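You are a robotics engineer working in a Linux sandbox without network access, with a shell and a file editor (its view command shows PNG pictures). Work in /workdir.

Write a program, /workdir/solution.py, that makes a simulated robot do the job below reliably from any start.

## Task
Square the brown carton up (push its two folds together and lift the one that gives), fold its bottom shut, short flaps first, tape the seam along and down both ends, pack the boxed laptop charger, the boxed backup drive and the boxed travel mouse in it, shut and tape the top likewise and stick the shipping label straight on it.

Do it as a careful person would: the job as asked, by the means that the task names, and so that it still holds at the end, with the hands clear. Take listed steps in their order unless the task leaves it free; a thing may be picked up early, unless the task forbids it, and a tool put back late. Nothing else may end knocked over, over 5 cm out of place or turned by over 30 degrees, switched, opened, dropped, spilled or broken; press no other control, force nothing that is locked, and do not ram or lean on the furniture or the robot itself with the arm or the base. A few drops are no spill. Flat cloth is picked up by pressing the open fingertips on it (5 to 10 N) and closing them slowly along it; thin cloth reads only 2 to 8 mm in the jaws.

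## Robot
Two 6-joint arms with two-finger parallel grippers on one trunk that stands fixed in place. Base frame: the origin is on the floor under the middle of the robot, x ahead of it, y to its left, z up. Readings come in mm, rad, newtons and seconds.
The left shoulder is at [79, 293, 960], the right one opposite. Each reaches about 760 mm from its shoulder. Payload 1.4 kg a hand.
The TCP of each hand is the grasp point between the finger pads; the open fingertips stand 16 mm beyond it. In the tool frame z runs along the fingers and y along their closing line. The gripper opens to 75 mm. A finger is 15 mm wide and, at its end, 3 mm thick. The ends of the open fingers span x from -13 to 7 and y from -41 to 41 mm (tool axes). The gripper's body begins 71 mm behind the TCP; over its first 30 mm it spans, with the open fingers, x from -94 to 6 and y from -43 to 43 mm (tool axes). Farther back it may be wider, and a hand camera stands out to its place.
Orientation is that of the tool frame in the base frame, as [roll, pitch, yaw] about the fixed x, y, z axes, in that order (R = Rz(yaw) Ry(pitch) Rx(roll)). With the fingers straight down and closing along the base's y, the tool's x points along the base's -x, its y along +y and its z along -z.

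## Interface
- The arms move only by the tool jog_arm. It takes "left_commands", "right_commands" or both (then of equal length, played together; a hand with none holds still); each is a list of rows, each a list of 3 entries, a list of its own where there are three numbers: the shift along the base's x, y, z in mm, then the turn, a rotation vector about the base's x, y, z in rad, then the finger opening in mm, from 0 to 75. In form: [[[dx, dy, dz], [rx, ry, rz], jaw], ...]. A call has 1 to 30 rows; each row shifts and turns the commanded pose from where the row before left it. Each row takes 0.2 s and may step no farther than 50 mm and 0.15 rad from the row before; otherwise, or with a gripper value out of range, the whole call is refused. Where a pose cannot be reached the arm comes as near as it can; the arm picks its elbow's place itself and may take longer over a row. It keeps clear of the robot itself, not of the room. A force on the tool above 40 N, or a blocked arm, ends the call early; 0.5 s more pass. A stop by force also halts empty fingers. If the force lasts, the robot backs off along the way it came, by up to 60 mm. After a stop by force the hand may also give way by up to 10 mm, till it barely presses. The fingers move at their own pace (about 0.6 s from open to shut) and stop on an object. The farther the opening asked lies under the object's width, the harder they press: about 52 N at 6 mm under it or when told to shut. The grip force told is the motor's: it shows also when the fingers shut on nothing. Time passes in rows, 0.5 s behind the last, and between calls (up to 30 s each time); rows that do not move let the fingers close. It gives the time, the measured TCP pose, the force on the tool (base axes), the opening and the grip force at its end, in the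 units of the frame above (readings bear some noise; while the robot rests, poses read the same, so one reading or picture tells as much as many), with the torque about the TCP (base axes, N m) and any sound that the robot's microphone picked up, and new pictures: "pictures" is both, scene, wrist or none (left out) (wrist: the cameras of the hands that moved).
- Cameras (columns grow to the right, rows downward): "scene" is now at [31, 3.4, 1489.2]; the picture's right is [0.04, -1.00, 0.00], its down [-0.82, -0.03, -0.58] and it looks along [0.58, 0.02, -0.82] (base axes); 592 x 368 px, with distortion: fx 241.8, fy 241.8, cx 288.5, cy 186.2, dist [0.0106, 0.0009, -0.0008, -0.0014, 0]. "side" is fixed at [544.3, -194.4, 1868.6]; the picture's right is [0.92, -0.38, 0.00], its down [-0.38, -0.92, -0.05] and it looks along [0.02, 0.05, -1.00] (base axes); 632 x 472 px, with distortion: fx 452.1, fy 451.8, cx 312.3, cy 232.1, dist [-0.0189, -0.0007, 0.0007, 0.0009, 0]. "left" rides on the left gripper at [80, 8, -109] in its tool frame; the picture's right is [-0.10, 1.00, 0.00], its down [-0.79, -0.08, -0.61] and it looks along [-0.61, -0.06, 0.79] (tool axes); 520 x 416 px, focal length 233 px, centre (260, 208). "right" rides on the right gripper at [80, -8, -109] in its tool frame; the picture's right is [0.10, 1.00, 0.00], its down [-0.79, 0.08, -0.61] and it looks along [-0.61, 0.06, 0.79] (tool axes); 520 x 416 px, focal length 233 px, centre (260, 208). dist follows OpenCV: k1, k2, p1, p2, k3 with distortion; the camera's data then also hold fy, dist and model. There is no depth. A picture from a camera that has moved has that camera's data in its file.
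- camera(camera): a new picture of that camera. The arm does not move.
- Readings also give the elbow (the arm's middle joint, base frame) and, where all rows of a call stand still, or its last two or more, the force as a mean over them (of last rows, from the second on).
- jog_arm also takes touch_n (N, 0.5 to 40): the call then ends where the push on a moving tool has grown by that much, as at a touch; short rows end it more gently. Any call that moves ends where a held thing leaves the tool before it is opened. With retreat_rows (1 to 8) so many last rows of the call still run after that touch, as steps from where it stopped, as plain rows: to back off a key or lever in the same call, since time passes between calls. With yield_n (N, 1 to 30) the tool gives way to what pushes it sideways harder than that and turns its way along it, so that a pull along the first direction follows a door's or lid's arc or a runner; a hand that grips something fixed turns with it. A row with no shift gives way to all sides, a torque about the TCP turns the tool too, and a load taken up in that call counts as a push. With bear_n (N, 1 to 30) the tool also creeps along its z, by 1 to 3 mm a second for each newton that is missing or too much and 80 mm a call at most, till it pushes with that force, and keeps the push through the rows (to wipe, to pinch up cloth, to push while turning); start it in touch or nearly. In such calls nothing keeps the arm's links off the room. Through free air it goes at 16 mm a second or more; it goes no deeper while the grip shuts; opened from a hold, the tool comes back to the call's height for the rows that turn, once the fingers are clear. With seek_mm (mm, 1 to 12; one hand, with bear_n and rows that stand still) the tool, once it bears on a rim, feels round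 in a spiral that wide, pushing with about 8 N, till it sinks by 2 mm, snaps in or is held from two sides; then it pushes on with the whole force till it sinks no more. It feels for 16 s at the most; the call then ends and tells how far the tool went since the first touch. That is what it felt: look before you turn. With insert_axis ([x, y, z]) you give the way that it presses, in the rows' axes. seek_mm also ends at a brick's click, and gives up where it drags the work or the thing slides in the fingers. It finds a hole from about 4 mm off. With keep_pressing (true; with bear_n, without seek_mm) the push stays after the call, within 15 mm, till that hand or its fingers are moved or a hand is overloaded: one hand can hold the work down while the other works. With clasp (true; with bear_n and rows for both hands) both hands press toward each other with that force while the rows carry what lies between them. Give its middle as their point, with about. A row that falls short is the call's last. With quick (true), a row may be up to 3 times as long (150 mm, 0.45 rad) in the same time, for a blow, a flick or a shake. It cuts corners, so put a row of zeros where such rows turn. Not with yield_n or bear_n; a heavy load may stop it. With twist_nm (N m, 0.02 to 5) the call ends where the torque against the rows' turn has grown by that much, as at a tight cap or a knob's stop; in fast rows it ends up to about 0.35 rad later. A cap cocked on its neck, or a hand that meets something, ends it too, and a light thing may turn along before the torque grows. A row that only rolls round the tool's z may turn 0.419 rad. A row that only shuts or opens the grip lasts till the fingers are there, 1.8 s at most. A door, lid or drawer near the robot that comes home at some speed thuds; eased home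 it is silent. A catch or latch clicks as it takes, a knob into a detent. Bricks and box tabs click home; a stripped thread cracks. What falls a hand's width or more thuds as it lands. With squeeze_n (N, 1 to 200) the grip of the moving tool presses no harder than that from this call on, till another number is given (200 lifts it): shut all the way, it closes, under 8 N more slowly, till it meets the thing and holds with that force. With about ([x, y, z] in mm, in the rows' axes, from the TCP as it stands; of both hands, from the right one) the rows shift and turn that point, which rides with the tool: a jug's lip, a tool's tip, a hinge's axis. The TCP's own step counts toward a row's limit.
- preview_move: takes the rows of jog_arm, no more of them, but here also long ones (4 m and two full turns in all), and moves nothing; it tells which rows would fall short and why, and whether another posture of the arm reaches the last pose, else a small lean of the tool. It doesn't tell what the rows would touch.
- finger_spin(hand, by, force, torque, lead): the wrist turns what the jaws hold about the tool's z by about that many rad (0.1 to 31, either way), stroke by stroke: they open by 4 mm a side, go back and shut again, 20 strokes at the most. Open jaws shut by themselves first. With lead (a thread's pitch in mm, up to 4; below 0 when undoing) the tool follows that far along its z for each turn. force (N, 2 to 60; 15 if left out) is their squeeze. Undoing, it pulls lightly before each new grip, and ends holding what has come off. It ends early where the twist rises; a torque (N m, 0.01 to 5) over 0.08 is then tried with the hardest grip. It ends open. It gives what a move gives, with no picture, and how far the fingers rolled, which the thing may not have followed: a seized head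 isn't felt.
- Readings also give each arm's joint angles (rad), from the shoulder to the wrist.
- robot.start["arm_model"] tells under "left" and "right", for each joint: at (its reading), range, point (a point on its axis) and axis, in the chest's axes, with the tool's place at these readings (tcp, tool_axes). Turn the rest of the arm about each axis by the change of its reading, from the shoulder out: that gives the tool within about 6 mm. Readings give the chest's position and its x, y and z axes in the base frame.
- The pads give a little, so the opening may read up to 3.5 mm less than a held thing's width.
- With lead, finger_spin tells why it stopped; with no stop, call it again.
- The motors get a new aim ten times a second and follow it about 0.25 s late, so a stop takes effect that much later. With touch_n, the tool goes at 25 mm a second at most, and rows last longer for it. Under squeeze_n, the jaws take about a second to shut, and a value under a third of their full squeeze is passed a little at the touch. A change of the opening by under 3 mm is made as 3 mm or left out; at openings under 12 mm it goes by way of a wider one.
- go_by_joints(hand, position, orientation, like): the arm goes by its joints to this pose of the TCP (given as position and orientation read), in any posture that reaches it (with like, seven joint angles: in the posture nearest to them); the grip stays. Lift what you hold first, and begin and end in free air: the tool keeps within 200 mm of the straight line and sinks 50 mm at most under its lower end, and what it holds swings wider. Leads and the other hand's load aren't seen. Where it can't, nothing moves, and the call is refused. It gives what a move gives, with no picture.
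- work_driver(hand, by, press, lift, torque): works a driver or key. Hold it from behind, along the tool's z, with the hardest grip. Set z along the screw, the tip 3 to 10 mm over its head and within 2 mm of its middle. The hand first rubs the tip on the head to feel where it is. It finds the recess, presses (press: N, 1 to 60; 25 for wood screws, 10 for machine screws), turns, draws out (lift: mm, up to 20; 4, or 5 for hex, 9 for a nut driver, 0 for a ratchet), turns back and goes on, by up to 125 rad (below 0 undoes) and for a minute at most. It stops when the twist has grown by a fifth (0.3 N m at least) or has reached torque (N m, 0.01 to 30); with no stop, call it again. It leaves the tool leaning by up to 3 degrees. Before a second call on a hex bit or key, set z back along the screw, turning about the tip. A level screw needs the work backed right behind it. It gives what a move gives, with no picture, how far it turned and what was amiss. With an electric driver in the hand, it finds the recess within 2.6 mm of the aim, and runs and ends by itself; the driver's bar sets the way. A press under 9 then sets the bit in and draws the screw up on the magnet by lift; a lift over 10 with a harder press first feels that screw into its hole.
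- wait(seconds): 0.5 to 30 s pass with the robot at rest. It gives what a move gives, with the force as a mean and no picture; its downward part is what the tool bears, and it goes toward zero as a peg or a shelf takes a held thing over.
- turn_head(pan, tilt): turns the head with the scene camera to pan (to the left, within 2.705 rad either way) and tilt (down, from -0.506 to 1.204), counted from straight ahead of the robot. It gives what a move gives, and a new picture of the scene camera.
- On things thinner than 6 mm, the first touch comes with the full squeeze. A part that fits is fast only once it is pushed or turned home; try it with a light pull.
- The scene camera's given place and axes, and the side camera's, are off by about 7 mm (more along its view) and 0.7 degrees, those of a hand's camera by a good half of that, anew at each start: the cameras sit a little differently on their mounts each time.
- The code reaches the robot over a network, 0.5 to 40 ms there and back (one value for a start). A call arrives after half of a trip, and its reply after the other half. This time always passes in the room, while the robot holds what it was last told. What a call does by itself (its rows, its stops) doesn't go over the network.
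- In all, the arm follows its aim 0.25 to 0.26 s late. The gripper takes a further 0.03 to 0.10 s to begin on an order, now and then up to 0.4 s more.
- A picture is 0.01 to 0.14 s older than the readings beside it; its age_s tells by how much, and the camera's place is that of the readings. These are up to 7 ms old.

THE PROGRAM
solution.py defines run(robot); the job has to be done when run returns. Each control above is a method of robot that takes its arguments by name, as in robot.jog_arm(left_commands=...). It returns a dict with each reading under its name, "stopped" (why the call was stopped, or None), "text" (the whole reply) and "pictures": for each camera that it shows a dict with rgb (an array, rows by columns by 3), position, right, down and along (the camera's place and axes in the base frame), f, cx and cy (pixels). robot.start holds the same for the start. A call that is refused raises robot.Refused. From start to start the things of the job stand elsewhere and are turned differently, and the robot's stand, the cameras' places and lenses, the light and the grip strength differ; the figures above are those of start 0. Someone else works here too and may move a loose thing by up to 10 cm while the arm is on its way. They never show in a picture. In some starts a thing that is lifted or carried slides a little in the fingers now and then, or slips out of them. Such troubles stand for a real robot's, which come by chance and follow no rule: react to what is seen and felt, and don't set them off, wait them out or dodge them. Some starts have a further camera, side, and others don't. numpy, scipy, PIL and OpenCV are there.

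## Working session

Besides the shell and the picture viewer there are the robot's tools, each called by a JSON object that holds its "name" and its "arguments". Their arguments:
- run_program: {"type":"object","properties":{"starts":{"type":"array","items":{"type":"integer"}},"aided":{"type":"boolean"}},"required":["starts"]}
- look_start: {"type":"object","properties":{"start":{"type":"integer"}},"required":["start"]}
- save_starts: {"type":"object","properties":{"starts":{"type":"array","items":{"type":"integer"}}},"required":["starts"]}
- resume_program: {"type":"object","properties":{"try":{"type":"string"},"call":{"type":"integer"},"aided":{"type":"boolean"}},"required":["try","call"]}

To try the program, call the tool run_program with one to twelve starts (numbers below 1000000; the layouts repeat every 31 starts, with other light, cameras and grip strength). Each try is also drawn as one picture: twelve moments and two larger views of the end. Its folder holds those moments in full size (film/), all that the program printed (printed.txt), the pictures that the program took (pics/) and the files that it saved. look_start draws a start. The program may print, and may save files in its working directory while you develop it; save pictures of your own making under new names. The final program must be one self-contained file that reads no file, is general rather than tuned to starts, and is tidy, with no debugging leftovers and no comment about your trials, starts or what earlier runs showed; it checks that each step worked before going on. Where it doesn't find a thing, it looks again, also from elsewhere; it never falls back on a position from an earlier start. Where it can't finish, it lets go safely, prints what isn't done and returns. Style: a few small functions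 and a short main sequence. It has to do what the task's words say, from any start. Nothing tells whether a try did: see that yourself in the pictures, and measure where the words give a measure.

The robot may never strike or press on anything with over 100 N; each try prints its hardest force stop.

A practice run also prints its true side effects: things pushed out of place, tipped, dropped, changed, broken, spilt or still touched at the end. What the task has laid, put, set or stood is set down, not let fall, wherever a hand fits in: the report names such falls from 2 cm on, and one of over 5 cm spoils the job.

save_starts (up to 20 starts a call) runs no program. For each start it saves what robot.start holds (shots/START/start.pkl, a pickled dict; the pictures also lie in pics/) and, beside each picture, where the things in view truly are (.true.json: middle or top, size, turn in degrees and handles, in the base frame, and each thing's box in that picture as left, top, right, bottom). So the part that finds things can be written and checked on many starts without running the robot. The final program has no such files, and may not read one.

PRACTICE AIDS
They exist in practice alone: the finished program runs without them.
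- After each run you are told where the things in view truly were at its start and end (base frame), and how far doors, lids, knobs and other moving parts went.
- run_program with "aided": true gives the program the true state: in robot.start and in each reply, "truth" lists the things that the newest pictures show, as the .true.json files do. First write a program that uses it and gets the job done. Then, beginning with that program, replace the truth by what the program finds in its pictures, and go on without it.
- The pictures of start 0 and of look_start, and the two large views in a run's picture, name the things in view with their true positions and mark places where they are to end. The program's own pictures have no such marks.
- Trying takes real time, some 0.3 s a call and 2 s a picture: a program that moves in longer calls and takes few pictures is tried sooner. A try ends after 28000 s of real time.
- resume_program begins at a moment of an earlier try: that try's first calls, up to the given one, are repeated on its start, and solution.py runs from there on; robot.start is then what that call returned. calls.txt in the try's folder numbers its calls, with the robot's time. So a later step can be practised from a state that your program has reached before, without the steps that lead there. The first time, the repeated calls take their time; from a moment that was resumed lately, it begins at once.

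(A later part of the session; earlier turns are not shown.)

```bash
cd /workdir && cat src/40_arms.py src/45_plan.py
```

```text
# ---------------------------------------------------------------- moving the arms

Aim = namedtuple('Aim', 'point tool jaw force at', defaults=(None, ZERO, TIP))
Aim.__doc__ = 'The tool point at goes to point and exerts force there; jaw None leaves the grip.'
Load = namedtuple('Load', 'weight middle bulk', defaults=(0.0, ZERO, ZERO[None]))
Load.__doc__ = 'What a hand holds: its weight, its middle and points that outline it, in the tool frame.'
GIVE, GENTLY = np.r_[[0.28] * 3, [0.03] * 3], {'touch_n': 14}
REST = np.array([0.0, -0.3, 1.35, 0.55, 1.57, 0.0])


def tcp_of(aim):
    return aim.point - aim.tool @ aim.at


def aim_of(hand, joints):
    points, tool, _ = forward(hand, joints)
    return Aim(points[-1] + tool @ TIP, tool)


def backed(aim, distance, jaw=None):
    return aim._replace(point=aim.point - distance * aim.tool[:, 2], jaw=jaw)


def between(a, b, share):
    start = tcp_of(a) + a.tool @ b.at
    return Aim(start + share * (b.point - start), rot(share * rotvec(b.tool @ a.tool.T)) @ a.tool,
               b.jaw, a.force + share * (b.force - a.force), b.at)


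class Bot:
    """The robot, with its arms' errors taken out as far as the pictures have shown them."""

    def __init__(self, robot):
        self.robot, self.reply, self.rested, self.belief = robot, robot.start, None, Belief()
        self.belief.set('scene', 0, HEAD_SIGMA)
        self.mounts, self.sent, self.aims, self.bench_colours = {}, {}, {}, {}
        self.jaws, self.heard, self.homes, self.edge = dict.fromkeys(HANDS, 75.0), [], {}, None
        self.loads, self.adrift, self.fixtures = dict.fromkeys(HANDS, Load()), set(), []
        for hand in HANDS:
            self.belief.set(hand, 0, ARM_SIGMA)
            self.take_up(hand)
            self.aims[hand] = self.where(hand)
            (tcp, tool), (eye, axes) = self.sent[hand], camera_pose(robot.start['pictures'][hand])
            self.mounts[hand] = tool.T @ (eye - tcp), tool.T @ axes

    def take_up(self, hand):
        """Note that the hand's commanded pose is now the measured one."""
        self.sent[hand] = (np.array(self.reply[hand + '_position'], float),
                           Rotation.from_euler('xyz', self.reply[hand + '_orientation']).as_matrix())

    def anchor(self, hand):
        """Command the hand's present goal anew as an absolute pose; it has to be in free air."""
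        tcp, tool = self.sent[hand]
        with suppress(self.robot.Refused):
            self.reply = self.robot.go_by_joints(
                hand=hand, position=tcp.tolist(), orientation=Rotation.from_matrix(tool).as_euler('xyz').tolist(),
                like=list(self.reply[hand + '_joint angles']))
            self.adrift.discard(hand)

    def readings(self, hand):
        return np.delete(self.reply[hand + '_joint angles'], 2)

    def joints(self, hand):
        """The joint readings, less what the links give under load."""
        return self.readings(hand) - GIVE * (inverse(hand, *self.sent[hand])[0] - self.readings(hand))

    def where(self, hand, at=TIP):
        points, tool, _ = true_arm(hand, self.joints(hand), self.belief[hand])
        return Aim(points[-1] + tool @ at, tool, at=at)

    def gap(self, hand):
        return self.reply[hand + '_finger_gap']

    def force(self, hand):
        return np.array(self.reply.get(hand + '_mean force', self.reply[hand + '_contact_force']))

    def shifted(self, hand, shift=ZERO, **changes):
        return self.aims[hand]._replace(point=self.aims[hand].point + shift, **{'jaw': None, **changes})

    def command(self, hand, aim):
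        """The joint command that brings the true tool to the aim, bearing its force and load."""
        errors = self.belief[hand]
        joints = inverse(hand, tcp_of(aim) - errors[6:9], aim.tool)[0]
        points, _, axes = forward(hand, joints)
        weight, middle, _ = self.loads[hand]
        moments = (np.cross(aim.point - points[:6], aim.force)
                   + np.cross(tcp_of(aim) + aim.tool @ middle - points[:6], weight * Z))
        bearing = (1 + GIVE) * (axes * moments).sum(1) / STIFFNESS
        return joints - errors[:6] - droop(hand, joints) + bearing

    def move(self, speed=25, swing=0.11, hold=1, options={}, **paths):
        """Move the named hands in step, on straight lines through an aim or a list of aims."""
        paths = {hand: path if isinstance(path, list) else [path] for hand, path in paths.items()}
        stages = []
        for goals in zip(*paths.values()):
            legs = [(hand, self.aims[hand], goal) for hand, goal in zip(paths, goals)]
            count = int(max(max(np.linalg.norm(b.point - between(a, b, 0).point) / speed,
                                np.linalg.norm(rotvec(b.tool @ a.tool.T)) / swing,
                                np.linalg.norm(b.force - a.force) / 4) for _, a, b in legs) + 0.999) or 1
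            stages += [{hand: (self.command(hand, between(a, b, (k + 1) / count)), b.jaw) for hand, a, b in legs}
                       for k in range(count)]
            self.aims.update(zip(paths, goals))
        self.play(stages, hold, **options)

    def arrive(self, hand, aim, speed=10):
        """Move to an aim, and lead the command on by what the joints' friction has left; gives that lead."""
        self.move(speed, options=GENTLY, **{hand: aim})
        lead = np.clip(0.8 * (aim.point - self.where(hand, aim.at).point), -8, 8)
        if np.linalg.norm(lead) > 2:
            self.move(options=GENTLY, **{hand: self.shifted(hand, lead)})
        return lead

    def follow(self, hand, aims):
        """Push through some aims, leading the command on where the hand lags sideways; gives its last miss."""
        lead = ZERO
        for aim in aims:
            self.move(10, **{hand: aim._replace(point=aim.point + lead)})
            miss = self.where(hand, aim.at).point - aim.point
            lead = np.clip(lead - 0.6 * miss * [1, 1, 0], -12, 12)
        return miss

    def travel(self, hold=1, **goals):
        """Move the named hands through free air by their joints, to aims or joint angles."""
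        legs = {}
        for hand, goal in goals.items():
            goal = goal if isinstance(goal, Aim) else aim_of(hand, goal)
            legs[hand] = inverse(hand, *self.sent[hand])[0], self.command(hand, goal), goal.jaw
            self.aims[hand] = goal
        count = int(max(abs(b - a) @ [9, 6, 6, 5, 5, 4] for a, b, _ in legs.values()) * 0.8) + 2
        shares = (1 - np.cos(np.pi * np.arange(1, count + 1) / count)) / 4 + np.arange(1, count + 1) / count / 2
        self.play([{hand: (a + share * (b - a), jaw) for hand, (a, b, jaw) in legs.items()} for share in shares], hold)

    def grip(self, hand, jaw, squeeze=200):
        self.move(hold=3 if squeeze == 200 else 7, options={'squeeze_n': squeeze}, **{hand: self.shifted(hand, jaw=jaw)})
        return self.gap(hand)

    def rows_to(self, stage):
        """The rows that lead each hand on to a joint command and an opening."""
        changes = {}
        for hand, (joints, jaw) in stage.items():
            points, tool, _ = forward(hand, np.clip(joints, JOINT_MIN + 0.005, JOINT_MAX - 0.005))
            changes[hand] = points[-1] - self.sent[hand][0], rotvec(tool @ self.sent[hand][1].T)
            self.sent[hand] = points[-1], tool
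            self.jaws[hand] = self.jaws[hand] if jaw is None else float(jaw)
        parts = int(max(max(np.linalg.norm(shift) / 49, np.linalg.norm(spin) / 0.147)
                        for shift, spin in changes.values())) + 1
        return [{hand: [(shift / parts).tolist(), (spin / parts).tolist(), self.jaws[hand]]
                 for hand, (shift, spin) in changes.items()}] * parts

    def play(self, stages, hold, **options):
        """Send stages of joint commands.

        A call that is cut short is a trouble, unless open jaws only lost touch or a pose was just out of reach.
        """
        rows = [(k, row) for k, stage in enumerate(stages + stages[-1:] * hold) for row in self.rows_to(stage)]
        for first in range(0, len(rows), 30):
            commands = {hand + '_commands': [row[hand] for _, row in rows[first:first + 30]] for hand in stages[0]}
            self.reply = self.robot.jog_arm(pictures='none', **options, **commands)
            stop, text = self.reply['stopped'], self.reply['text']
            self.heard += re.findall(r'\w+', ' '.join(re.findall(r'heard: (.*)', text)))
            if not stop and 'out of reach' not in text:
                continue
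            halted = HANDS if stop else stages[0]
            for hand in halted:
                self.take_up(hand)
            self.adrift.update(() if stop else halted)
            lost = re.search(r'row (\d+) \((\w+) hand\): the held thing left', stop or '')
            short = re.search(r'row (\d+): [^;]*; short by ([\d.]+) mm', text)
            if lost and self.jaws[lost[2]] > 0:
                self.note('harmless', stop)
                kept = {hand: (self.command(hand, self.aims[hand]), None) for hand in halted}
                done = min(rows[first + int(lost[1]) - 1][0], len(stages) - 1)
                return self.play([kept | stage for stage in stages[done:]], hold, **options)
            if short and not stop and float(short[2]) < 25:
                self.note('SHORT', short[0])
                left = stages[rows[first + int(short[1]) - 1][0] + 1:]
                return left and self.play(left, hold, **options)
            self.aims |= {hand: self.where(hand) for hand in halted}
            raise Trouble(stop or 'a pose is out of reach')

    def snap(self, camera):
        """A view from a camera, once the soft joints have come to rest."""
        if self.reply is not self.rested:
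            self.reply = self.rested = self.robot.wait(seconds=0.8)
        picture = self.robot.camera(camera=camera)['pictures'][camera]
        if camera == 'scene':
            view = View(camera, picture)
        else:
            view = View(camera, picture, self.joints(camera), self.mounts[camera])
        view.place(self.belief)
        for hand in set(HANDS) - {camera}:
            view.hide(balls(hand, self.where(hand), self.gap(hand))[0], RADII)
        if camera in self.bench_colours:
            view.classify(self.bench_colours[camera])
        return view


# ---------------------------------------------------------------- keeping clear

HAND_BALLS = np.array(
    [[x, side * y, 16 - 87 * t, 3 + 2 * t, side] for t in np.linspace(0.15, 1, 6) for side in (1, -1)
     for x in np.linspace(-9 - 81 * t, 3, 2 + int(4 * t)) for y in {2 + 3 * t, min(27 * t, 20)}]
    + [[x, y, z, 10, 0] for x in range(-84, 0, 20) for y in (-33, 0, 33) for z in (-81, -93)]
    + [[x, y, -72, 2, 0] for x in (-93, 5) for y in range(-42, 43, 21)]
    + [[x, 58 * side, -88, 10, -side] for x in (-84, -60) for side in (1, -1)]
    + [[-44, 0, z, 31, 0] for z in (-115, -140, -166)]
    + [[x, 0, -126, 6, 0] for x in range(0, 61, 15)] + [[86, 0, -124, 17, 0]], float)
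RADII = np.r_[HAND_BALLS[:, 3], [28] * 2, [38, 42], [36] * 12]
BERTHS = np.r_[np.maximum(HAND_BALLS[:, 3] + 4, 1.65 * HAND_BALLS[:, 3] - 1), 36, 36, 50, 46, 46, 46, 50, 56, 70, 90, 112,
               112, 90, 80, 80, 80]
FROM_TIP = np.r_[np.clip((TIP[2] - HAND_BALLS[:, 2]) / 100, 0.15, 1), [1] * 16]
FURNITURE = [(Z[None], BENCH, True), (-Y[None], -ROOM_LEFT, False),
             (*faces(slab('dark', np.array([40, 0, 770]), 138 * X, 448 * Y, 96 * Z)), False),
             (*faces(slab('dark', np.array([10, 0, 860]), 70 * X, 70 * Y, 700 * Z)), False)]


def balls(hand, aim, jaw):
    """Centres of balls that fill the hand and the arm, and the room to the joints' limits."""
    joints, room = inverse(hand, tcp_of(aim), aim.tool)
    points, _, axes = forward(hand, joints)
    local = HAND_BALLS[:, :3] + HAND_BALLS[:, 4:] * jaw / 2 * Y
    motor = points[4] + 0.19 * (points[3] - points[4]) + np.outer([52, 76], SIDE[hand] * axes[4])
    return np.vstack([tcp_of(aim) + local @ aim.tool.T, motor, np.linspace(points[4], points[3], 2),
                      np.linspace(points[3], points[2], 7), np.linspace(points[2], points[1], 5)]), room


def obstacles(bot, ignore=(), touched=()):
    """The faces of the things' solids, and whether the fingertips are meant to touch them."""
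    return bot.fixtures + [(*faces(solid), name in touched) for name in bot.belief.shapes if name not in ('mat', *ignore)
                           for solid in bot.belief.solids(name)]


def gap_round(centres, walls, other):
    """The least clearance of an arm's balls from obstacles and from the other arm's balls."""
    gaps = []
    for normals, offsets, touched in walls + FURNITURE:
        gap = (centres @ normals.T - offsets).max(1) - RADII
        gaps.append((gap + 2) / FROM_TIP if touched else gap)
    if other is not None:
        gaps.append((cdist(centres, other[0]) - BERTHS).min(1) - BERTHS)
    return np.min(gaps)


def ease(hand, aim, jaw, walls, other=None):
    """How freely the hand stands there: the least of its clearance (mm) and its joints' room."""
    centres, room = balls(hand, aim, jaw)
    return min(2 * room, gap_round(centres, walls, other))


def clearance(points, walls):
    return min((points @ normals.T - offsets).max(1).min() for normals, offsets, _ in walls)


def edge_points(solids):
    return np.vstack([row for solid in solids for row in np.linspace(solid.corners, np.roll(solid.corners, 1, 0), 9)])


def other_hand(hand):
    return HANDS[hand == 'left']


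def best_of(options, scores, enough=np.inf):
    """The option whose least score is the highest, or the first that has enough; and that score."""
    best, highest = None, -np.inf
    for option in options:
        least = enough
        for score in scores(option):
            least = min(least, score)
            if least <= highest:
                break
        else:
            best, highest = option, least
        if highest >= enough:
            break
    return best, highest


def choose(bot, hand, plans, scenes, beside=(None,), enough=25, needed=-8):
    """The plan (a list of aims) whose tightest aim is the easiest; earlier plans win ties.

    scenes are the obstacles, and beside the other hand's aims, at each step of a plan.
    """
    mate = other_hand(hand)
    others = [aim and balls(mate, aim, bot.jaws[mate] if aim.jaw is None else aim.jaw) for aim in beside]

    def eases(plan):
        jaw = bot.jaws[hand]
        yield from (2 * inverse(hand, tcp_of(aim), aim.tool)[1] for aim in plan)
        for aim, walls, other in zip(plan, cycle(scenes), cycle(others)):
            jaw = jaw if aim.jaw is None else aim.jaw
            yield ease(hand, aim, jaw, walls, other)
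    best, least = best_of(plans, eases, enough)
    bot.note('ease', hand, round(least), describe(best[0].tool))
    if least < needed:
        raise Trouble(f'the {hand} hand finds no room')
    return best


TOOLS = [reaching(heading, slope, roll) for slope in (60, 70, 50, 80, 40, 30, 20)
         for heading in range(-140, 141, 20) for roll in range(-180, 180, 30)]


def ways_between(hand, start, end):
    """Lists of joint angles to pass between two postures, the shortest first."""
    def above(joints):
        points, tool, _ = forward(hand, joints)
        lifted = [inverse(hand, points[-1] + up * Z - back * tool[:, 2], tool)[0]
                  for up, back in ((80, 0), (50, 60), (150, 30), (0, 60))]
        return [[], *([np.clip(q, JOINT_MIN + 0.1, JOINT_MAX - 0.1)] for q in lifted)]
    middles = [[], [(start + end) / 2 + [0, -0.3, -0.1, 0.2, 0, 0]], [(start + end) / 4 + REST / 2], [REST],
               [np.r_[q[0], REST[1:3], q[3:]] for q in (start, end)]]
    return sorted((a + b + c for a, b, c in product(above(start), middles, above(end))), key=len)


def go(bot, hand, goal):
    """Travel through free air to an aim or to joint angles, by the simplest way that is clear."""
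    goal = goal if isinstance(goal, Aim) else aim_of(hand, goal)
    start, end = bot.joints(hand), inverse(hand, tcp_of(goal), goal.tool)[0]
    walls, mate, jaw = obstacles(bot), other_hand(hand), bot.jaws[hand] if goal.jaw is None else goal.jaw
    other = balls(mate, bot.where(mate), bot.jaws[mate])

    def free(joints):
        aim = aim_of(hand, joints)
        return min(gap_round(balls(hand, aim, jaw)[0], walls, other),
                   clearance(tcp_of(aim) + bot.loads[hand].bulk @ aim.tool.T, walls + FURNITURE))
    ends = [(joints, free(joints)) for joints in (start, end)]

    @cache
    def spare(a, b):
        stops = np.linspace(a, b, int(abs(np.subtract(a, b)) @ JOINT_SWEEP / 25) + 3)[1:]
        return min(free(q) - min(20, *(gap + abs(q - there) @ JOINT_SWEEP / 12 for there, gap in ends)) for q in stops)

    def spares(way):
        stops = [tuple(q) for q in (start, *way, end)]
        return map(spare, stops, stops[1:])
    best, least = best_of(ways_between(hand, start, end), spares, -2)
    if least < -2: bot.note('way', hand, len(best), round(least), [round(gap) for _, gap in ends])  # DEV
    for joints in best:
        bot.travel(hold=0, **{hand: joints})
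    bot.travel(**{hand: goal})
    if hand in bot.adrift or np.linalg.norm(bot.where(hand, goal.at).point - goal.point) > 14:
        bot.note('ANCHOR', hand, bot.where(hand, goal.at).point - goal.point)
        bot.anchor(hand)


def pointing_at(hand, target, distance):
    """Aims from which the hand's camera has the target in the free half of its picture."""
    straight = heading_of(target - shoulder(hand))
    for slope in (55, 45, 65, 35):
        for heading in straight - SIDE[hand] * np.array([25, 10, 40, -5]):
            tool = reaching(heading, slope)
            yield [Aim(target - tool @ [10, 0, distance], tool, 75)]
```

```bash
cd /workdir && cat src/50_survey.py src/10_base.py
```

```text
# ---------------------------------------------------------------- finding things

LOOKOUTS = {
    'left': [[-0.03, 0.17, 2.35, -0.34, 1.0, -1.58], [0.64, 0.64, 1.41, 0.59, 0.81, -1.64],
             [0.65, 1.04, 0.84, 0.46, 1.23, 0.03], [1.21, 0.63, 1.3, 1.11, 2.16, -1.3],
             [0.98, 1.06, 0.77, 0.91, 2.31, -1.88], [1.0, 1.0, 0.81, 1.01, 2.31, 1.01],
             [0.66, 0.42, 1.81, 0.23, 1.72, 1.69], [0.4, -0.5, 2.54, 0.35, 1.58, 0.11],
             [0.03, 0.64, 1.8, 1.19, 0.57, 1.04]],
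    'right': [[0.24, 0.37, 1.76, 0.7, 1.55, 0.54], [0.57, 1.12, 0.78, 1.3, 0.82, 0.99],
              [0.09, 0.38, 1.93, 0.4, 0.84, 1.42], [0.79, 0.51, 1.96, -0.41, 2.04, 1.45],
              [-0.49, -0.04, 2.5, -0.18, 1.44, 0.9], [-0.36, -0.24, 2.64, 0.09, 0.91, -0.82],
              [0.2, 0.77, 1.14, 1.11, 0.85, -1.86], [-0.37, 0.2, 1.89, 1.07, 1.54, -1.78],
              [0.94, 0.85, 1.26, 0.44, 2.17, -1.37]]}


def look_around(bot):
    """Pictures from the head, and from each hand in postures that span its joints."""
    bot.travel(left=REST, right=REST)
    views = [bot.snap('scene')]
    for hand in HANDS:
        for joints in LOOKOUTS[hand]:
            bot.travel(**{hand: np.array(joints)})
            views.append(bot.snap(hand))
        bot.travel(**{hand: REST})
    return views


ROUGHLY = (40, 28, 20, 14)
SOUGHT = {
    'mat': (mat_shape, range(-45, 45, 3)),
    'carton': (flat_shape, range(-150, 30, 3)),
    'gun': (gun_shape, range(-180, 180, 6)),
    'feeder': (feeder_shape, range(-174, 0, 6)),
    **{name: (partial(item_shape, name), range(0, 180, 6)) for name in ITEMS}}


def find(bot, views, name, least=0.35):
    """Search the pictures for a thing, and believe it to be where it shows best; tells whether it does show."""
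    pose, score = search(views, *SOUGHT[name])
    bot.note('find', name, pose, round(score, 2))
    if score > least:
        bot.belief.set(name, pose, [10, 10, 6], SOUGHT[name][0])
    return score > least


def front_edge(view):
    """The inward normal and the offset of the bench's front edge."""
    grid = bench_grid(0, 5)[18:80, 80:210]
    votes = sum(view.sample(view.masks[colour], grid) for colour in ('bench', 'mat', 'card')).ravel() - 0.5
    options = []
    for heading in range(-60, 61):
        depths = grid.reshape(-1, 3) @ level(heading)
        order = np.argsort(-depths)
        sums = np.cumsum(votes[order])
        options.append((sums.max(), heading, depths[order][sums.argmax()]))
    _, heading, offset = max(options)
    return level(heading), offset + 9


def inboard(bot, pose, margin):
    """The pose, moved ahead if need be to lie a margin behind the bench's edge."""
    normal, offset = bot.edge
    return pose + max(0, offset + margin - on_bench(pose) @ normal) / normal[0] * X


def survey(bot):
    views = look_around(bot)
    for camera in CAMERAS:
        bot.bench_colours[camera] = np.median([v.bench_colour() for v in views if v.camera == camera], 0)
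    for view in views:
        view.classify(bot.bench_colours[view.camera])
    if not any([find(bot, views[:1], name, 0.1) for name in ('mat', 'carton')]):
        raise Trouble('the bench is not in sight')
    refine(bot.belief, views, (32, 24, 16, 10, 6), rough=True)
    missing = [name for name in SOUGHT if name not in bot.belief.slots and not find(bot, views, name)]
    refine(bot.belief, views, (12, 8, 6, 4, 4))
    bot.edge = front_edge(views[0])
    bot.note('edge', round(heading_of(bot.edge[0])), round(bot.edge[1]), 'errs', bot.errs())
    for name in missing:
        seek(bot, name)
    bot.fixtures = [(*faces(leaflet_space(bot.belief, bot.edge[0])), False)]


def seek(bot, name, hands=HANDS):
    """Look for a loose thing from the head, and from the free hands over one part of the bench after another."""
    near = on_bench(bot.belief[name] if name in bot.belief.slots else bot.where(hands[0]).point)
    spots = [near] + [on_bench((480, y)) for y in (-500, -170, 160)]
    for hand in hands:
        go(bot, hand, REST)
        bot.anchor(hand)
    views = [bot.snap('scene')]
    for spot in spots:
        hand = min(hands, key=lambda hand: np.linalg.norm(spot - shoulder(hand)))
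        if succeeds(look_at, bot, hand, spot):
            views.append(bot.snap(hand))
            go(bot, hand, REST)
        if find(bot, views, name):
            refine(bot.belief, views, (14, 9, 6, 4), ['mat', name])
            return
    raise Trouble(f'the {name} is not to be found')


def look_at(bot, hand, target):
    go(bot, hand, choose(bot, hand, pointing_at(hand, target, 260), [obstacles(bot)], [bot.where(other_hand(hand))])[0])


def refit(bot, views, name, reaches, names=None, least=0.13):
    """Fit a thing to some views, roughly first if only some things count; if it then shows badly, search for it."""
    pose, before = bot.belief[name], deepcopy(bot.belief)
    if names:
        refine(bot.belief, views, ROUGHLY, [name], rough=True)
    if refine(bot.belief, views, reaches, names)[name] > least:
        return

    def hull(place):
        solids = before.shapes[name](np.r_[place, pose[3:]])
        corners = np.vstack([solid.corners for solid in solids])
        return [Solid(solids[0].colour, np.vstack([corners, corners * [1, 1, 0] + BENCH * Z]))]
    for view in views:
        view.place(before)
    bot.belief = deepcopy(before)
    bot.belief.mean[before.slots[name][:3]] = search(views, hull, pose[2] + np.arange(-60, 61, 4))[0]
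    bot.belief.loosen(name, np.pad([15, 15, 8], (0, len(pose) - 3)))
    bot.note('RELOCATE', pose, bot.belief[name])
    refine(bot.belief, views, ROUGHLY, [name], rough=True)
    if refine(bot.belief, views, reaches, names)[name] < 0.3:
        bot.belief = before


def watch_carton(bot, slack):
    """Look at the carton from the head and from both hands."""
    bot.belief.loosen('carton', slack)
    for hand in HANDS:
        go(bot, hand, REST)
    views = [bot.snap('scene')]
    for hand in HANDS:
        look_at(bot, hand, on_bench(bot.belief['carton'], 90))
    refit(bot, views + [bot.snap(hand) for hand in HANDS], 'carton', (10, 6, 4, 4), ['mat', 'carton'], 0.28)


def glance(bot, cameras, name, slack, reaches=(16, 10, 6, 4)):
    """Correct the belief about a thing that may have moved by about slack, by pictures from where the hands are."""
    bot.belief.loosen(name, slack)
    refit(bot, [bot.snap(camera) for camera in cameras], name, reaches)


def confirm(bot, name, hand):
    """Make sure that a loose thing is still where it was, and correct the belief."""
    views, before = [bot.snap(camera) for camera in ('scene', hand)], bot.belief[name]
    pose, score = search(views, *SOUGHT[name], before)
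    bot.note('confirm', name, round(score, 2), before, pose)
    if score < 0.25 or np.hypot(*(pose - before)[:2]) > 18 or abs(wrap(pose[2] - before[2], 180)) > 14:
        raise Trouble(f'the {name} has been moved')
    bot.belief.loosen(name, [4, 4, 3])
    refine(bot.belief, views, (14, 9, 6, 4))


def let_go(bot, hand):
    """Lower what the hand holds till it rests, open the fingers, and draw back."""
    bot.aims[hand] = bot.where(hand)
    if bot.loads[hand].weight and bot.gap(hand) > 8:
        for _ in range(40):
            if (not succeeds(partial(bot.move, 5, **{hand: bot.shifted(hand, -15 * Z)}))
                    or bot.where(hand).point[2] > bot.aims[hand].point[2] + 14):
                break
    bot.loads[hand], bot.aims[hand] = Load(), bot.where(hand)
    if bot.aims[hand].point[2] < BENCH + 300:
        succeeds(bot.grip, hand, min(75, bot.gap(hand) + 15))
        succeeds(partial(bot.move, 15, **{hand: slid_off(bot.shifted(hand, 15 * Z))}))


def recover(bot, name, hands):
    for hand in hands:
        let_go(bot, hand)
    seek(bot, name, hands)


def persist(bot, name, hands, step, *arguments, tries=4):
    """Do a step with a loose thing; after a trouble let go, look for the thing, and try again."""
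    for _ in range(tries - 1):
        try:
            return step(bot, *arguments)
        except Trouble as trouble:
            bot.note('RETRY', name, trouble)
            recover(bot, name, hands)
    return step(bot, *arguments)
"""Square up a flat carton, shut and tape its bottom, pack it, shut and tape its top, label it.

Lengths are in mm, forces in N, angles in degrees (joint angles and rotation vectors in rad).
"""
import re
from collections import namedtuple
from contextlib import suppress
from copy import deepcopy
from functools import cache, partial
from itertools import cycle, groupby, product

import cv2
import numpy as np
from scipy.ndimage import binary_fill_holes
from scipy.spatial.distance import cdist
from scipy.spatial.transform import Rotation

X, Y, Z = np.eye(3)
ZERO = np.zeros(3)
HANDS = ('left', 'right')
CAMERAS = ('scene', *HANDS)
BENCH, ROOM_LEFT = 740.0, 480.0


class Trouble(Exception):
    """A step did not work."""


def succeeds(step, *arguments):
    try:
        step(*arguments)
    except Trouble:
        return False
    return True


# ---------------------------------------------------------------- geometry

def unit(v):
    return np.asarray(v, float) / np.linalg.norm(v)


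def rot(vector):
    return cv2.Rodrigues(np.asarray(vector, float))[0]


def rotvec(matrix):
    return Rotation.from_matrix(matrix).as_rotvec()


def turn(axis, degrees):
    return rot(np.asarray(axis) * np.radians(degrees))


def mix(a, b, degrees):
    """Direction a, swung by an angle toward the perpendicular direction b."""
    return a * np.cos(np.radians(degrees)) + b * np.sin(np.radians(degrees))


def level(heading):
    return mix(X, Y, heading)


def heading_of(v):
    return np.degrees(np.arctan2(v[1], v[0]))


def wrap(degrees, period=360):
    return (degrees + period / 2) % period - period / 2


def on_bench(p, height=0.0):
    return np.array([p[0], p[1], BENCH + height])


def frame(fingers, camera_side):
    """Tool frame with the fingers along one direction and the camera toward another."""
    z = unit(fingers)
    x = unit(camera_side - z * (z @ camera_side))
    return np.column_stack([x, np.cross(z, x), z])


def reaching(heading, slope, roll=0.0):
    """Tool frame whose fingers point along a heading and down by a slope, camera below."""
    ahead = level(heading)
    return frame(mix(ahead, -Z, slope), mix(-Z, -ahead, slope)) @ turn(Z, roll)


# ---------------------------------------------------------------- the arms' build

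JOINT_MIN = np.array([-2.583, -1.536, 0.035, -1.536, 0.035, -2.059])
JOINT_MAX = np.array([3.019, 2.059, 3.054, 1.536, 3.107, 2.059])
JOINT_SWEEP = np.array([450, 300, 300, 250, 200, 100])
STIFFNESS = np.array([330e3, 400e3, 280e3, 14e3, 12e3, 10e3])
LINKS = np.array([[0, 0, 0], [20, 0, 0], [20, 0, 264], [265, 0, 324], [339, 0, 324],
                  [374.3, 0, 324], [505.3, 0, 280.0]])
LINK_WEIGHTS, FLEX = [0, 0, 12, 5, 4.5, 8, 3], 1.05e-6
SIDE = {'left': 1, 'right': -1}
TIP = np.array([-3, 0, 16.0])


def shoulder(hand):
    return np.array([60, 300 * SIDE[hand], 960.0])


def forward(hand, joints):
    """Points on the six joint axes and the TCP, the tool frame, and the axes."""
    side = SIDE[hand]
    points = LINKS + shoulder(hand)
    axes = np.array([-side * Z, Y, Y, Y, side * Z, -side * X])
    tool = np.column_stack([-Z, Y, X])
    for j, angle in enumerate(joints - np.array([0, 0, np.pi / 2, 0, np.pi / 2, 0])):
        step = rot(axes[j] * angle)
        points[j + 1:] = points[j] + (points[j + 1:] - points[j]) @ step.T
        axes[j + 1:] = axes[j + 1:] @ step.T
        tool = step @ tool
    return points, tool, axes


def inverse(hand, tcp, tool):
    """Joint angles for a pose, and the room (degrees, or mm / 2 of reach) left to the limits."""
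    side = SIDE[hand]
    wrist = tcp - tool @ [44, 0, 166.3] - shoulder(hand)
    swing = np.arctan2(wrist[1], wrist[0])
    local = rot(-swing * Z) @ tool
    pitch = np.arctan2(-local[2, 2], local[0, 2])
    pitch += 2 * np.pi * (pitch < -2)
    yaw = np.arcsin(np.clip(local[1, 2], -1, 1))
    out = np.hypot(wrist[0], wrist[1]) - 20 - 74 * np.cos(pitch)
    up = wrist[2] + 74 * np.sin(pitch)
    upper, fore, span = 264, np.hypot(245, 60), np.hypot(out, up)
    bend = np.arccos(np.clip((span ** 2 + upper ** 2 - fore ** 2) / (2 * span * upper), -1, 0.996))
    lift = np.arctan2(out, up) - bend
    dip = np.arctan2(upper * np.cos(lift) - up, out - upper * np.sin(lift)) + np.arctan2(60, 245)
    rest = (rot(pitch * Y) @ rot(yaw * Z)).T @ local
    joints = np.array([-side * swing, lift, dip - lift + np.pi / 2, pitch - dip,
                       np.pi / 2 + side * yaw, -side * np.arctan2(rest[2, 1], rest[1, 1])])
    room = np.degrees(min((joints - JOINT_MIN).min(), (JOINT_MAX - joints).min()))
    return joints, min(room, (upper + fore - span) / 2)


def droop(hand, joints):
    """How far the links bend under their own weight, as joint angles."""
    points, _, axes = forward(hand, joints)
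    moments = np.cross(points[None] - points[:6, None], -Z) * np.triu([LINK_WEIGHTS] * 6)[..., None]
    return FLEX * (axes * moments.sum(1)).sum(1)


def true_arm(hand, joints, errors):
    """Like forward, for an arm whose errors are six joint offsets and a shift."""
    points, tool, axes = forward(hand, joints + errors[:6] + droop(hand, joints))
    return points + errors[6:9], tool, axes
```

```bash
cd /workdir && tools/seg 136_start51 "MARK 4" FAILED 200 | tail -60; echo; tools/seg 136_start53 "MARK 4" FAILED 200 | tail -60
```

```text
MARK 4 fold the long bottom flaps call 293 t 496.6
go:922 503 r [345 -689 853] e [-2 -1 -1] [-1 0 1] F [1 -1 0] g60 
 # confirm gun 0.71 [421.5 -608.9 32.7] [420. -610. 30.]
 # fit confirm gun 0.69 [421.1 -609.1 31.6] 
take_gun:1143 506 r [342 -686 813] e [-3 1 4] [0 1 1] F [0 0 1] g60 
take_gun:1144 508 r [343 -685 768] e [-2 2 -1] [0 0 1] F [-1 1 1] g60 
take_gun:1145 510 r [344 -686 767] e [-1 1 -2] [0 0 0] F [-1 2 1] g22 
take_gun:1150 511 r [344 -684 811] e [-1 3 -3] [0 0 0] F [0 0 -4] g22 
bring_gun:1820 513 r [344 -684 886] e [-1 4 -3] [0 0 0] F [1 1 -5] g22 
bring_gun:1822 519 r [571 -501 1140] e [0 0 -5] [1 1 -1] F [0 1 -5] g22 
bring_gun:1823 521 r [576 -297 937] e [1 1 -2] [0 0 0] F [-2 1 -5] g22 
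run_tape:1838 524 r [545 -267 856] e [-2 0 -5] [0 1 0] F [4 -2 -3] g22 
bear_down:1809 525 l [418 -124 891] e [-20 14 -18] [4 5 -1] F [0 1 29] g45 
 # -126.5 -47 miss [0 -1 -6] [0 0 0] [0 0 0] [-4 1 -4]
 # -126.5 -47 miss [0 0 -4] [0 1 3] [0 0 0] [-1 0 -6]
 # -120.5 -47 miss [6 1 4] [0 1 6] [0 0 0] [-2 0 -6]
 # -120.5 -47 miss [3 2 4] [0 0 4] [4 0 0] [-9 0 -4]
 # -120.5 -38.5 miss [2 1 -1] [0 -1 1] [6 0 0] [-6 1 -5]
 # -120.5 -30 miss [2 0 -3] [0 -2 2] [8 0 0] [-6 0 -6]
 # -120.5 -21.5 miss [1 0 0] [0 -2 3] [9 0 0] [-7 0 -6]
 # -120.5 -13 miss [1 1 4] [0 -2 3] [10 0 0] [-5 -1 -6]
 # -120.5 -13 miss [-1 0 0] [0 -3 1] [10 0 0] [-6 0 -4]
 # heard []
 # harmless stopped in row 7 (left hand): the held thing left the tool; the commanded pose is now the measured one
withdraw:1514 538 l [433 -133 915] e [-5 5 -9] [1 1 0] F [0 1 -2] g44 
withdraw:1514 538 r [512 -233 910] e [-21 22 13] [4 3 1] F [-2 1 -5] g22 
withdraw:1514 538 l [433 -133 915] e [-5 5 -9] [1 1 0] F [0 1 -2] g44 
withdraw:1515 540 l [416 -113 978] e [2 -1 -3] [0 0 0] F [1 -3 1] g44 
go:922 544 l [441 303 1334] e [1 3 -4] [0 1 0] F [1 0 2] g44 
put_gun_b:1829 548 r [571 -281 988] e [9 3 9] [0 -1 0] F [-2 0 -6] g22 
put_gun_b:1830 550 r [570 -503 1152] e [-1 -3 7] [-1 0 0] F [-1 0 -4] g22 
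put_gun_b:1831 557 r [351 -680 898] e [2 4 9] [-1 -2 1] F [0 0 -4] g22 
lay_gun:1155 559 r [351 -680 823] e [2 4 9] [-1 -1 0] F [0 1 -5] g22 
lay_gun:1156 561 r [349 -680 780] e [0 4 10] [-1 -1 0] F [1 0 -3] g22 
lay_gun:1158 562 r [345 -681 772] e [-4 3 3] [-1 0 0] F [-2 1 0] g22 
lay_gun:1159 564 r [345 -681 773] e [-4 2 4] [-1 0 0] F [0 0 0] g60 
lay_gun:1161 565 r [347 -680 851] e [-2 4 -3] [-1 0 0] F [1 0 -1] g60 
FAILED Trouble('the tape does not stick') [('steps', 139), ('tape_seam', 1864), ('run_tape', 1841), ('lay', 1779)]

MARK 4 fold the long bottom flaps call 373 t 642.2
go:921 649 r [359 -705 916] e [1 1 -2] [-1 1 1] F [0 0 0] g74 
go:922 650 r [349 -682 851] e [2 4 -3] [0 1 0] F [1 -2 1] g60 
 # confirm gun 0.67 [421.7 -606.7 32.4] [425. -605. 30.]
 # fit confirm gun 0.76 [421.5 -606.6 32.3] 
take_gun:1143 654 r [346 -683 807] e [0 2 -2] [0 1 0] F [0 0 0] g60 
take_gun:1144 656 r [347 -685 769] e [1 1 0] [0 1 0] F [0 0 1] g60 
take_gun:1145 658 r [347 -686 767] e [1 0 -2] [0 1 0] F [-1 3 0] g22 
take_gun:1150 659 r [347 -683 809] e [1 2 -5] [0 0 0] F [1 -2 -5] g22 
bring_gun:1820 660 r [348 -682 885] e [2 3 -4] [0 1 0] F [-1 1 -5] g22 
bring_gun:1822 667 r [574 -508 1139] e [-2 -2 -7] [1 1 -1] F [1 -1 -5] g22 
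bring_gun:1823 669 r [581 -305 933] e [0 -2 -6] [-1 0 0] F [2 -1 -3] g22 
run_tape:1838 671 r [568 -289 850] e [15 -17 -12] [-3 -2 -1] F [4 -3 -4] g22 
bear_down:1809 673 l [432 -137 906] e [-1 0 -3] [0 0 0] F [0 0 28] g43 
 # -126.5 -47 miss [-22 0 -12] [0 0 0] [0 0 0] [-5 1 -4]
 # -126.5 -47 miss [0 1 -1] [13 0 7] [0 0 0] [-4 2 -4]
 # -120.5 -47 miss [-1 2 7] [0 0 8] [0 0 0] [-2 1 -4]
 # -120.5 -47 miss [3 -1 1] [0 -1 4] [-1 0 0] [-2 -1 -6]
 # -120.5 -38.5 miss [0 1 4] [0 -1 4] [1 0 0] [-3 -2 -6]
 # -120.5 -30 miss [1 0 2] [0 -1 2] [2 0 0] [-3 -1 -6]
 # -120.5 -21.5 miss [0 1 1] [0 -1 0] [2 0 0] [-3 -1 -6]
 # -120.5 -13 miss [0 1 0] [0 -2 0] [2 0 0] [-2 -2 -5]
 # -120.5 -13 miss [-2 1 -2] [0 -2 -1] [2 0 0] [-6 1 -3]
 # heard []
withdraw:1514 685 l [439 -143 932] e [5 -6 8] [-1 -1 0] F [1 -1 4] g43 
withdraw:1515 687 l [403 -113 973] e [-1 -6 -2] [0 0 0] F [2 -1 -1] g43 
go:922 691 l [441 300 1340] e [1 0 3] [0 0 1] F [0 0 0] g43 
put_gun_b:1829 695 r [568 -285 979] e [1 3 0] [0 -1 -1] F [-3 2 -6] g22 
put_gun_b:1830 697 r [574 -507 1143] e [-3 -1 -2] [-1 1 -1] F [-2 3 -6] g22 
put_gun_b:1831 704 r [354 -681 891] e [5 2 2] [0 -2 0] F [0 0 -3] g22 
lay_gun:1155 705 r [351 -680 817] e [2 3 3] [0 -1 0] F [0 0 -4] g22 
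lay_gun:1156 707 r [353 -682 774] e [4 2 4] [0 -1 0] F [0 1 -3] g22 
lay_gun:1158 708 r [350 -685 766] e [1 -1 -3] [0 0 0] F [-1 2 0] g22 
lay_gun:1159 710 r [349 -686 767] e [0 -2 -2] [0 0 0] F [0 0 0] g60 
lay_gun:1161 712 r [348 -680 845] e [-1 4 -9] [0 1 0] F [0 0 -2] g60 
FAILED Trouble('the tape does not stick') [('steps', 139), ('tape_seam', 1864), ('run_tape', 1841), ('lay', 1779)]
```

```bash
cd /workdir && ls runs/136_start51 runs/136_start51/film | head -40; grep -n "heard" runs/136_start5[1-4]/log.txt runs/136_start4*/log.txt | cut -c1-200 | head -60; cat tools/seg
```

```text
runs/136_start51:
calls.txt
film
film.png
log.txt
mark_131.5.pkl
mark_271.3.pkl
mark_318.1.pkl
mark_413.8.pkl
mark_496.6.pkl
pics
printed.txt
solution.py

runs/136_start51/film:
00_0s.png
01_32s.png
02_69s.png
03_104s.png
04_145s.png
05_186s.png
06_280s.png
07_342s.png
08_402s.png
09_454s.png
10_504s.png
11_565s.png
runs/136_start51/log.txt:268:   # heard []
runs/136_start52/log.txt:271:   # heard ['rip', 'rip', 'rip']
runs/136_start52/log.txt:288:   # heard ['rip', 'rip', 'rip', 'rip']
runs/136_start52/log.txt:309:   # heard ['rip', 'rip', 'rip', 'rip', 'rip']
runs/136_start52/log.txt:324:   # heard ['rip', 'rip', 'rip']
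runs/136_start52/log.txt:327:   ~ heard: snap
runs/136_start52/log.txt:672:   ~ heard: thud
runs/136_start53/log.txt:334:   # heard []
runs/136_start54/log.txt:272:   # heard ['rip', 'rip', 'rip']
runs/136_start54/log.txt:287:   # heard ['rip', 'rip', 'rip', 'rip', 'rip']
runs/136_start54/log.txt:308:   # heard ['rip', 'rip', 'rip', 'rip', 'rip', 'rip']
runs/136_start54/log.txt:322:   # heard ['rip', 'rip', 'rip']
runs/136_start54/log.txt:325:   ~ heard: snap
runs/136_start54/log.txt:666:   # heard ['rip', 'rip', 'rip']
runs/136_start54/log.txt:681:   # heard ['rip', 'rip', 'rip', 'rip', 'rip']
runs/136_start54/log.txt:702:   # heard ['rip', 'rip', 'rip', 'rip', 'rip', 'rip']
runs/136_start54/log.txt:714:   ~ heard: snap, rip
runs/136_start54/log.txt:717:   # heard ['rip', 'rip', 'rip', 'snap', 'rip']
runs/136_start54/log.txt:718:   ~ heard: snap, rip
runs/136_start54/log.txt:724:   ~ heard: snap
runs/136_start46/log.txt:246:   # heard ['rip', 'rip', 'rip']
runs/136_start46/log.txt:261:   # heard ['rip', 'rip', 'rip', 'rip']
runs/136_start46/log.txt:282:   # heard ['rip', 'rip', 'rip', 'rip', 'rip', 'rip', 'rip']
runs/136_start46/log.txt:296:   # heard ['rip', 'rip', 'rip']
runs/136_start46/log.txt:299:   ~ heard: snap
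runs/136_start46/log.txt:624:   # heard ['rip', 'rip', 'rip']
runs/136_start46/log.txt:639:   # heard ['rip', 'rip', 'rip', 'rip', 'rip']
runs/136_start46/log.txt:660:   # heard ['rip', 'rip', 'rip', 'rip', 'rip']
runs/136_start46/log.txt:674:   ~ heard: snap, rip
runs/136_start46/log.txt:677:   # heard ['rip', 'rip', 'rip', 'snap', 'rip']
runs/136_start46/log.txt:680:   ~ heard: snap
runs/136_start47/log.txt:259:   # heard ['rip', 'rip']
runs/136_start47/log.txt:276:   # heard ['rip', 'rip', 'rip', 'rip']
runs/136_start47/log.txt:297:   # heard ['rip', 'rip', 'rip', 'rip', 'rip']
runs/136_start47/log.txt:312:   # heard ['rip', 'rip', 'rip']
runs/136_start47/log.txt:315:   ~ heard: snap
runs/136_start47/log.txt:658:   # heard ['rip', 'rip', 'rip']
runs/136_start47/log.txt:673:   # heard ['rip', 'rip', 'rip', 'rip']
runs/136_start47/log.txt:694:   # heard ['rip', 'rip', 'rip', 'rip', 'rip']
runs/136_start47/log.txt:707:   ~ heard: snap, rip
runs/136_start47/log.txt:710:   # heard ['rip', 'rip', 'rip', 'snap', 'rip']
runs/136_start47/log.txt:711:   ~ heard: snap, rip
runs/136_start47/log.txt:713:   ~ heard: snap, rip
runs/136_start47/log.txt:718:   ~ heard: snap
runs/136_start49/log.txt:282:   # heard ['rip', 'rip', 'rip']
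runs/136_start49/log.txt:298:   # heard ['rip', 'rip', 'rip', 'rip', 'rip']
runs/136_start49/log.txt:319:   # heard ['rip', 'rip', 'rip', 'rip', 'rip', 'rip', 'rip']
runs/136_start49/log.txt:333:   # heard ['rip', 'rip', 'rip']
runs/136_start49/log.txt:336:   ~ heard: snap
runs/136_start49/log.txt:675:   # heard ['rip', 'rip', 'rip']
runs/136_start49/log.txt:691:   # heard ['rip', 'rip', 'rip', 'rip', 'rip']
runs/136_start49/log.txt:712:   # heard ['rip', 'rip', 'rip', 'rip', 'rip', 'rip']
runs/136_start49/log.txt:725:   ~ heard: snap, rip
runs/136_start49/log.txt:728:   # heard ['rip', 'rip', 'rip', 'snap', 'rip']
runs/136_start49/log.txt:731:   ~ heard: snap
#!/bin/bash
# tools/seg run from to [width]: log between two MARK regexes
sed -E 's/ +/ /g; s/\[ /[/g; s/\.0([], ])/\1/g' /workdir/runs/$1/log.txt | awk -v a="$2" -v b="$3" '$0~a{p=1} p{print} p&&$0~b{exit}' | grep -v "^ ?" | cut -c1-${4:-150}
```

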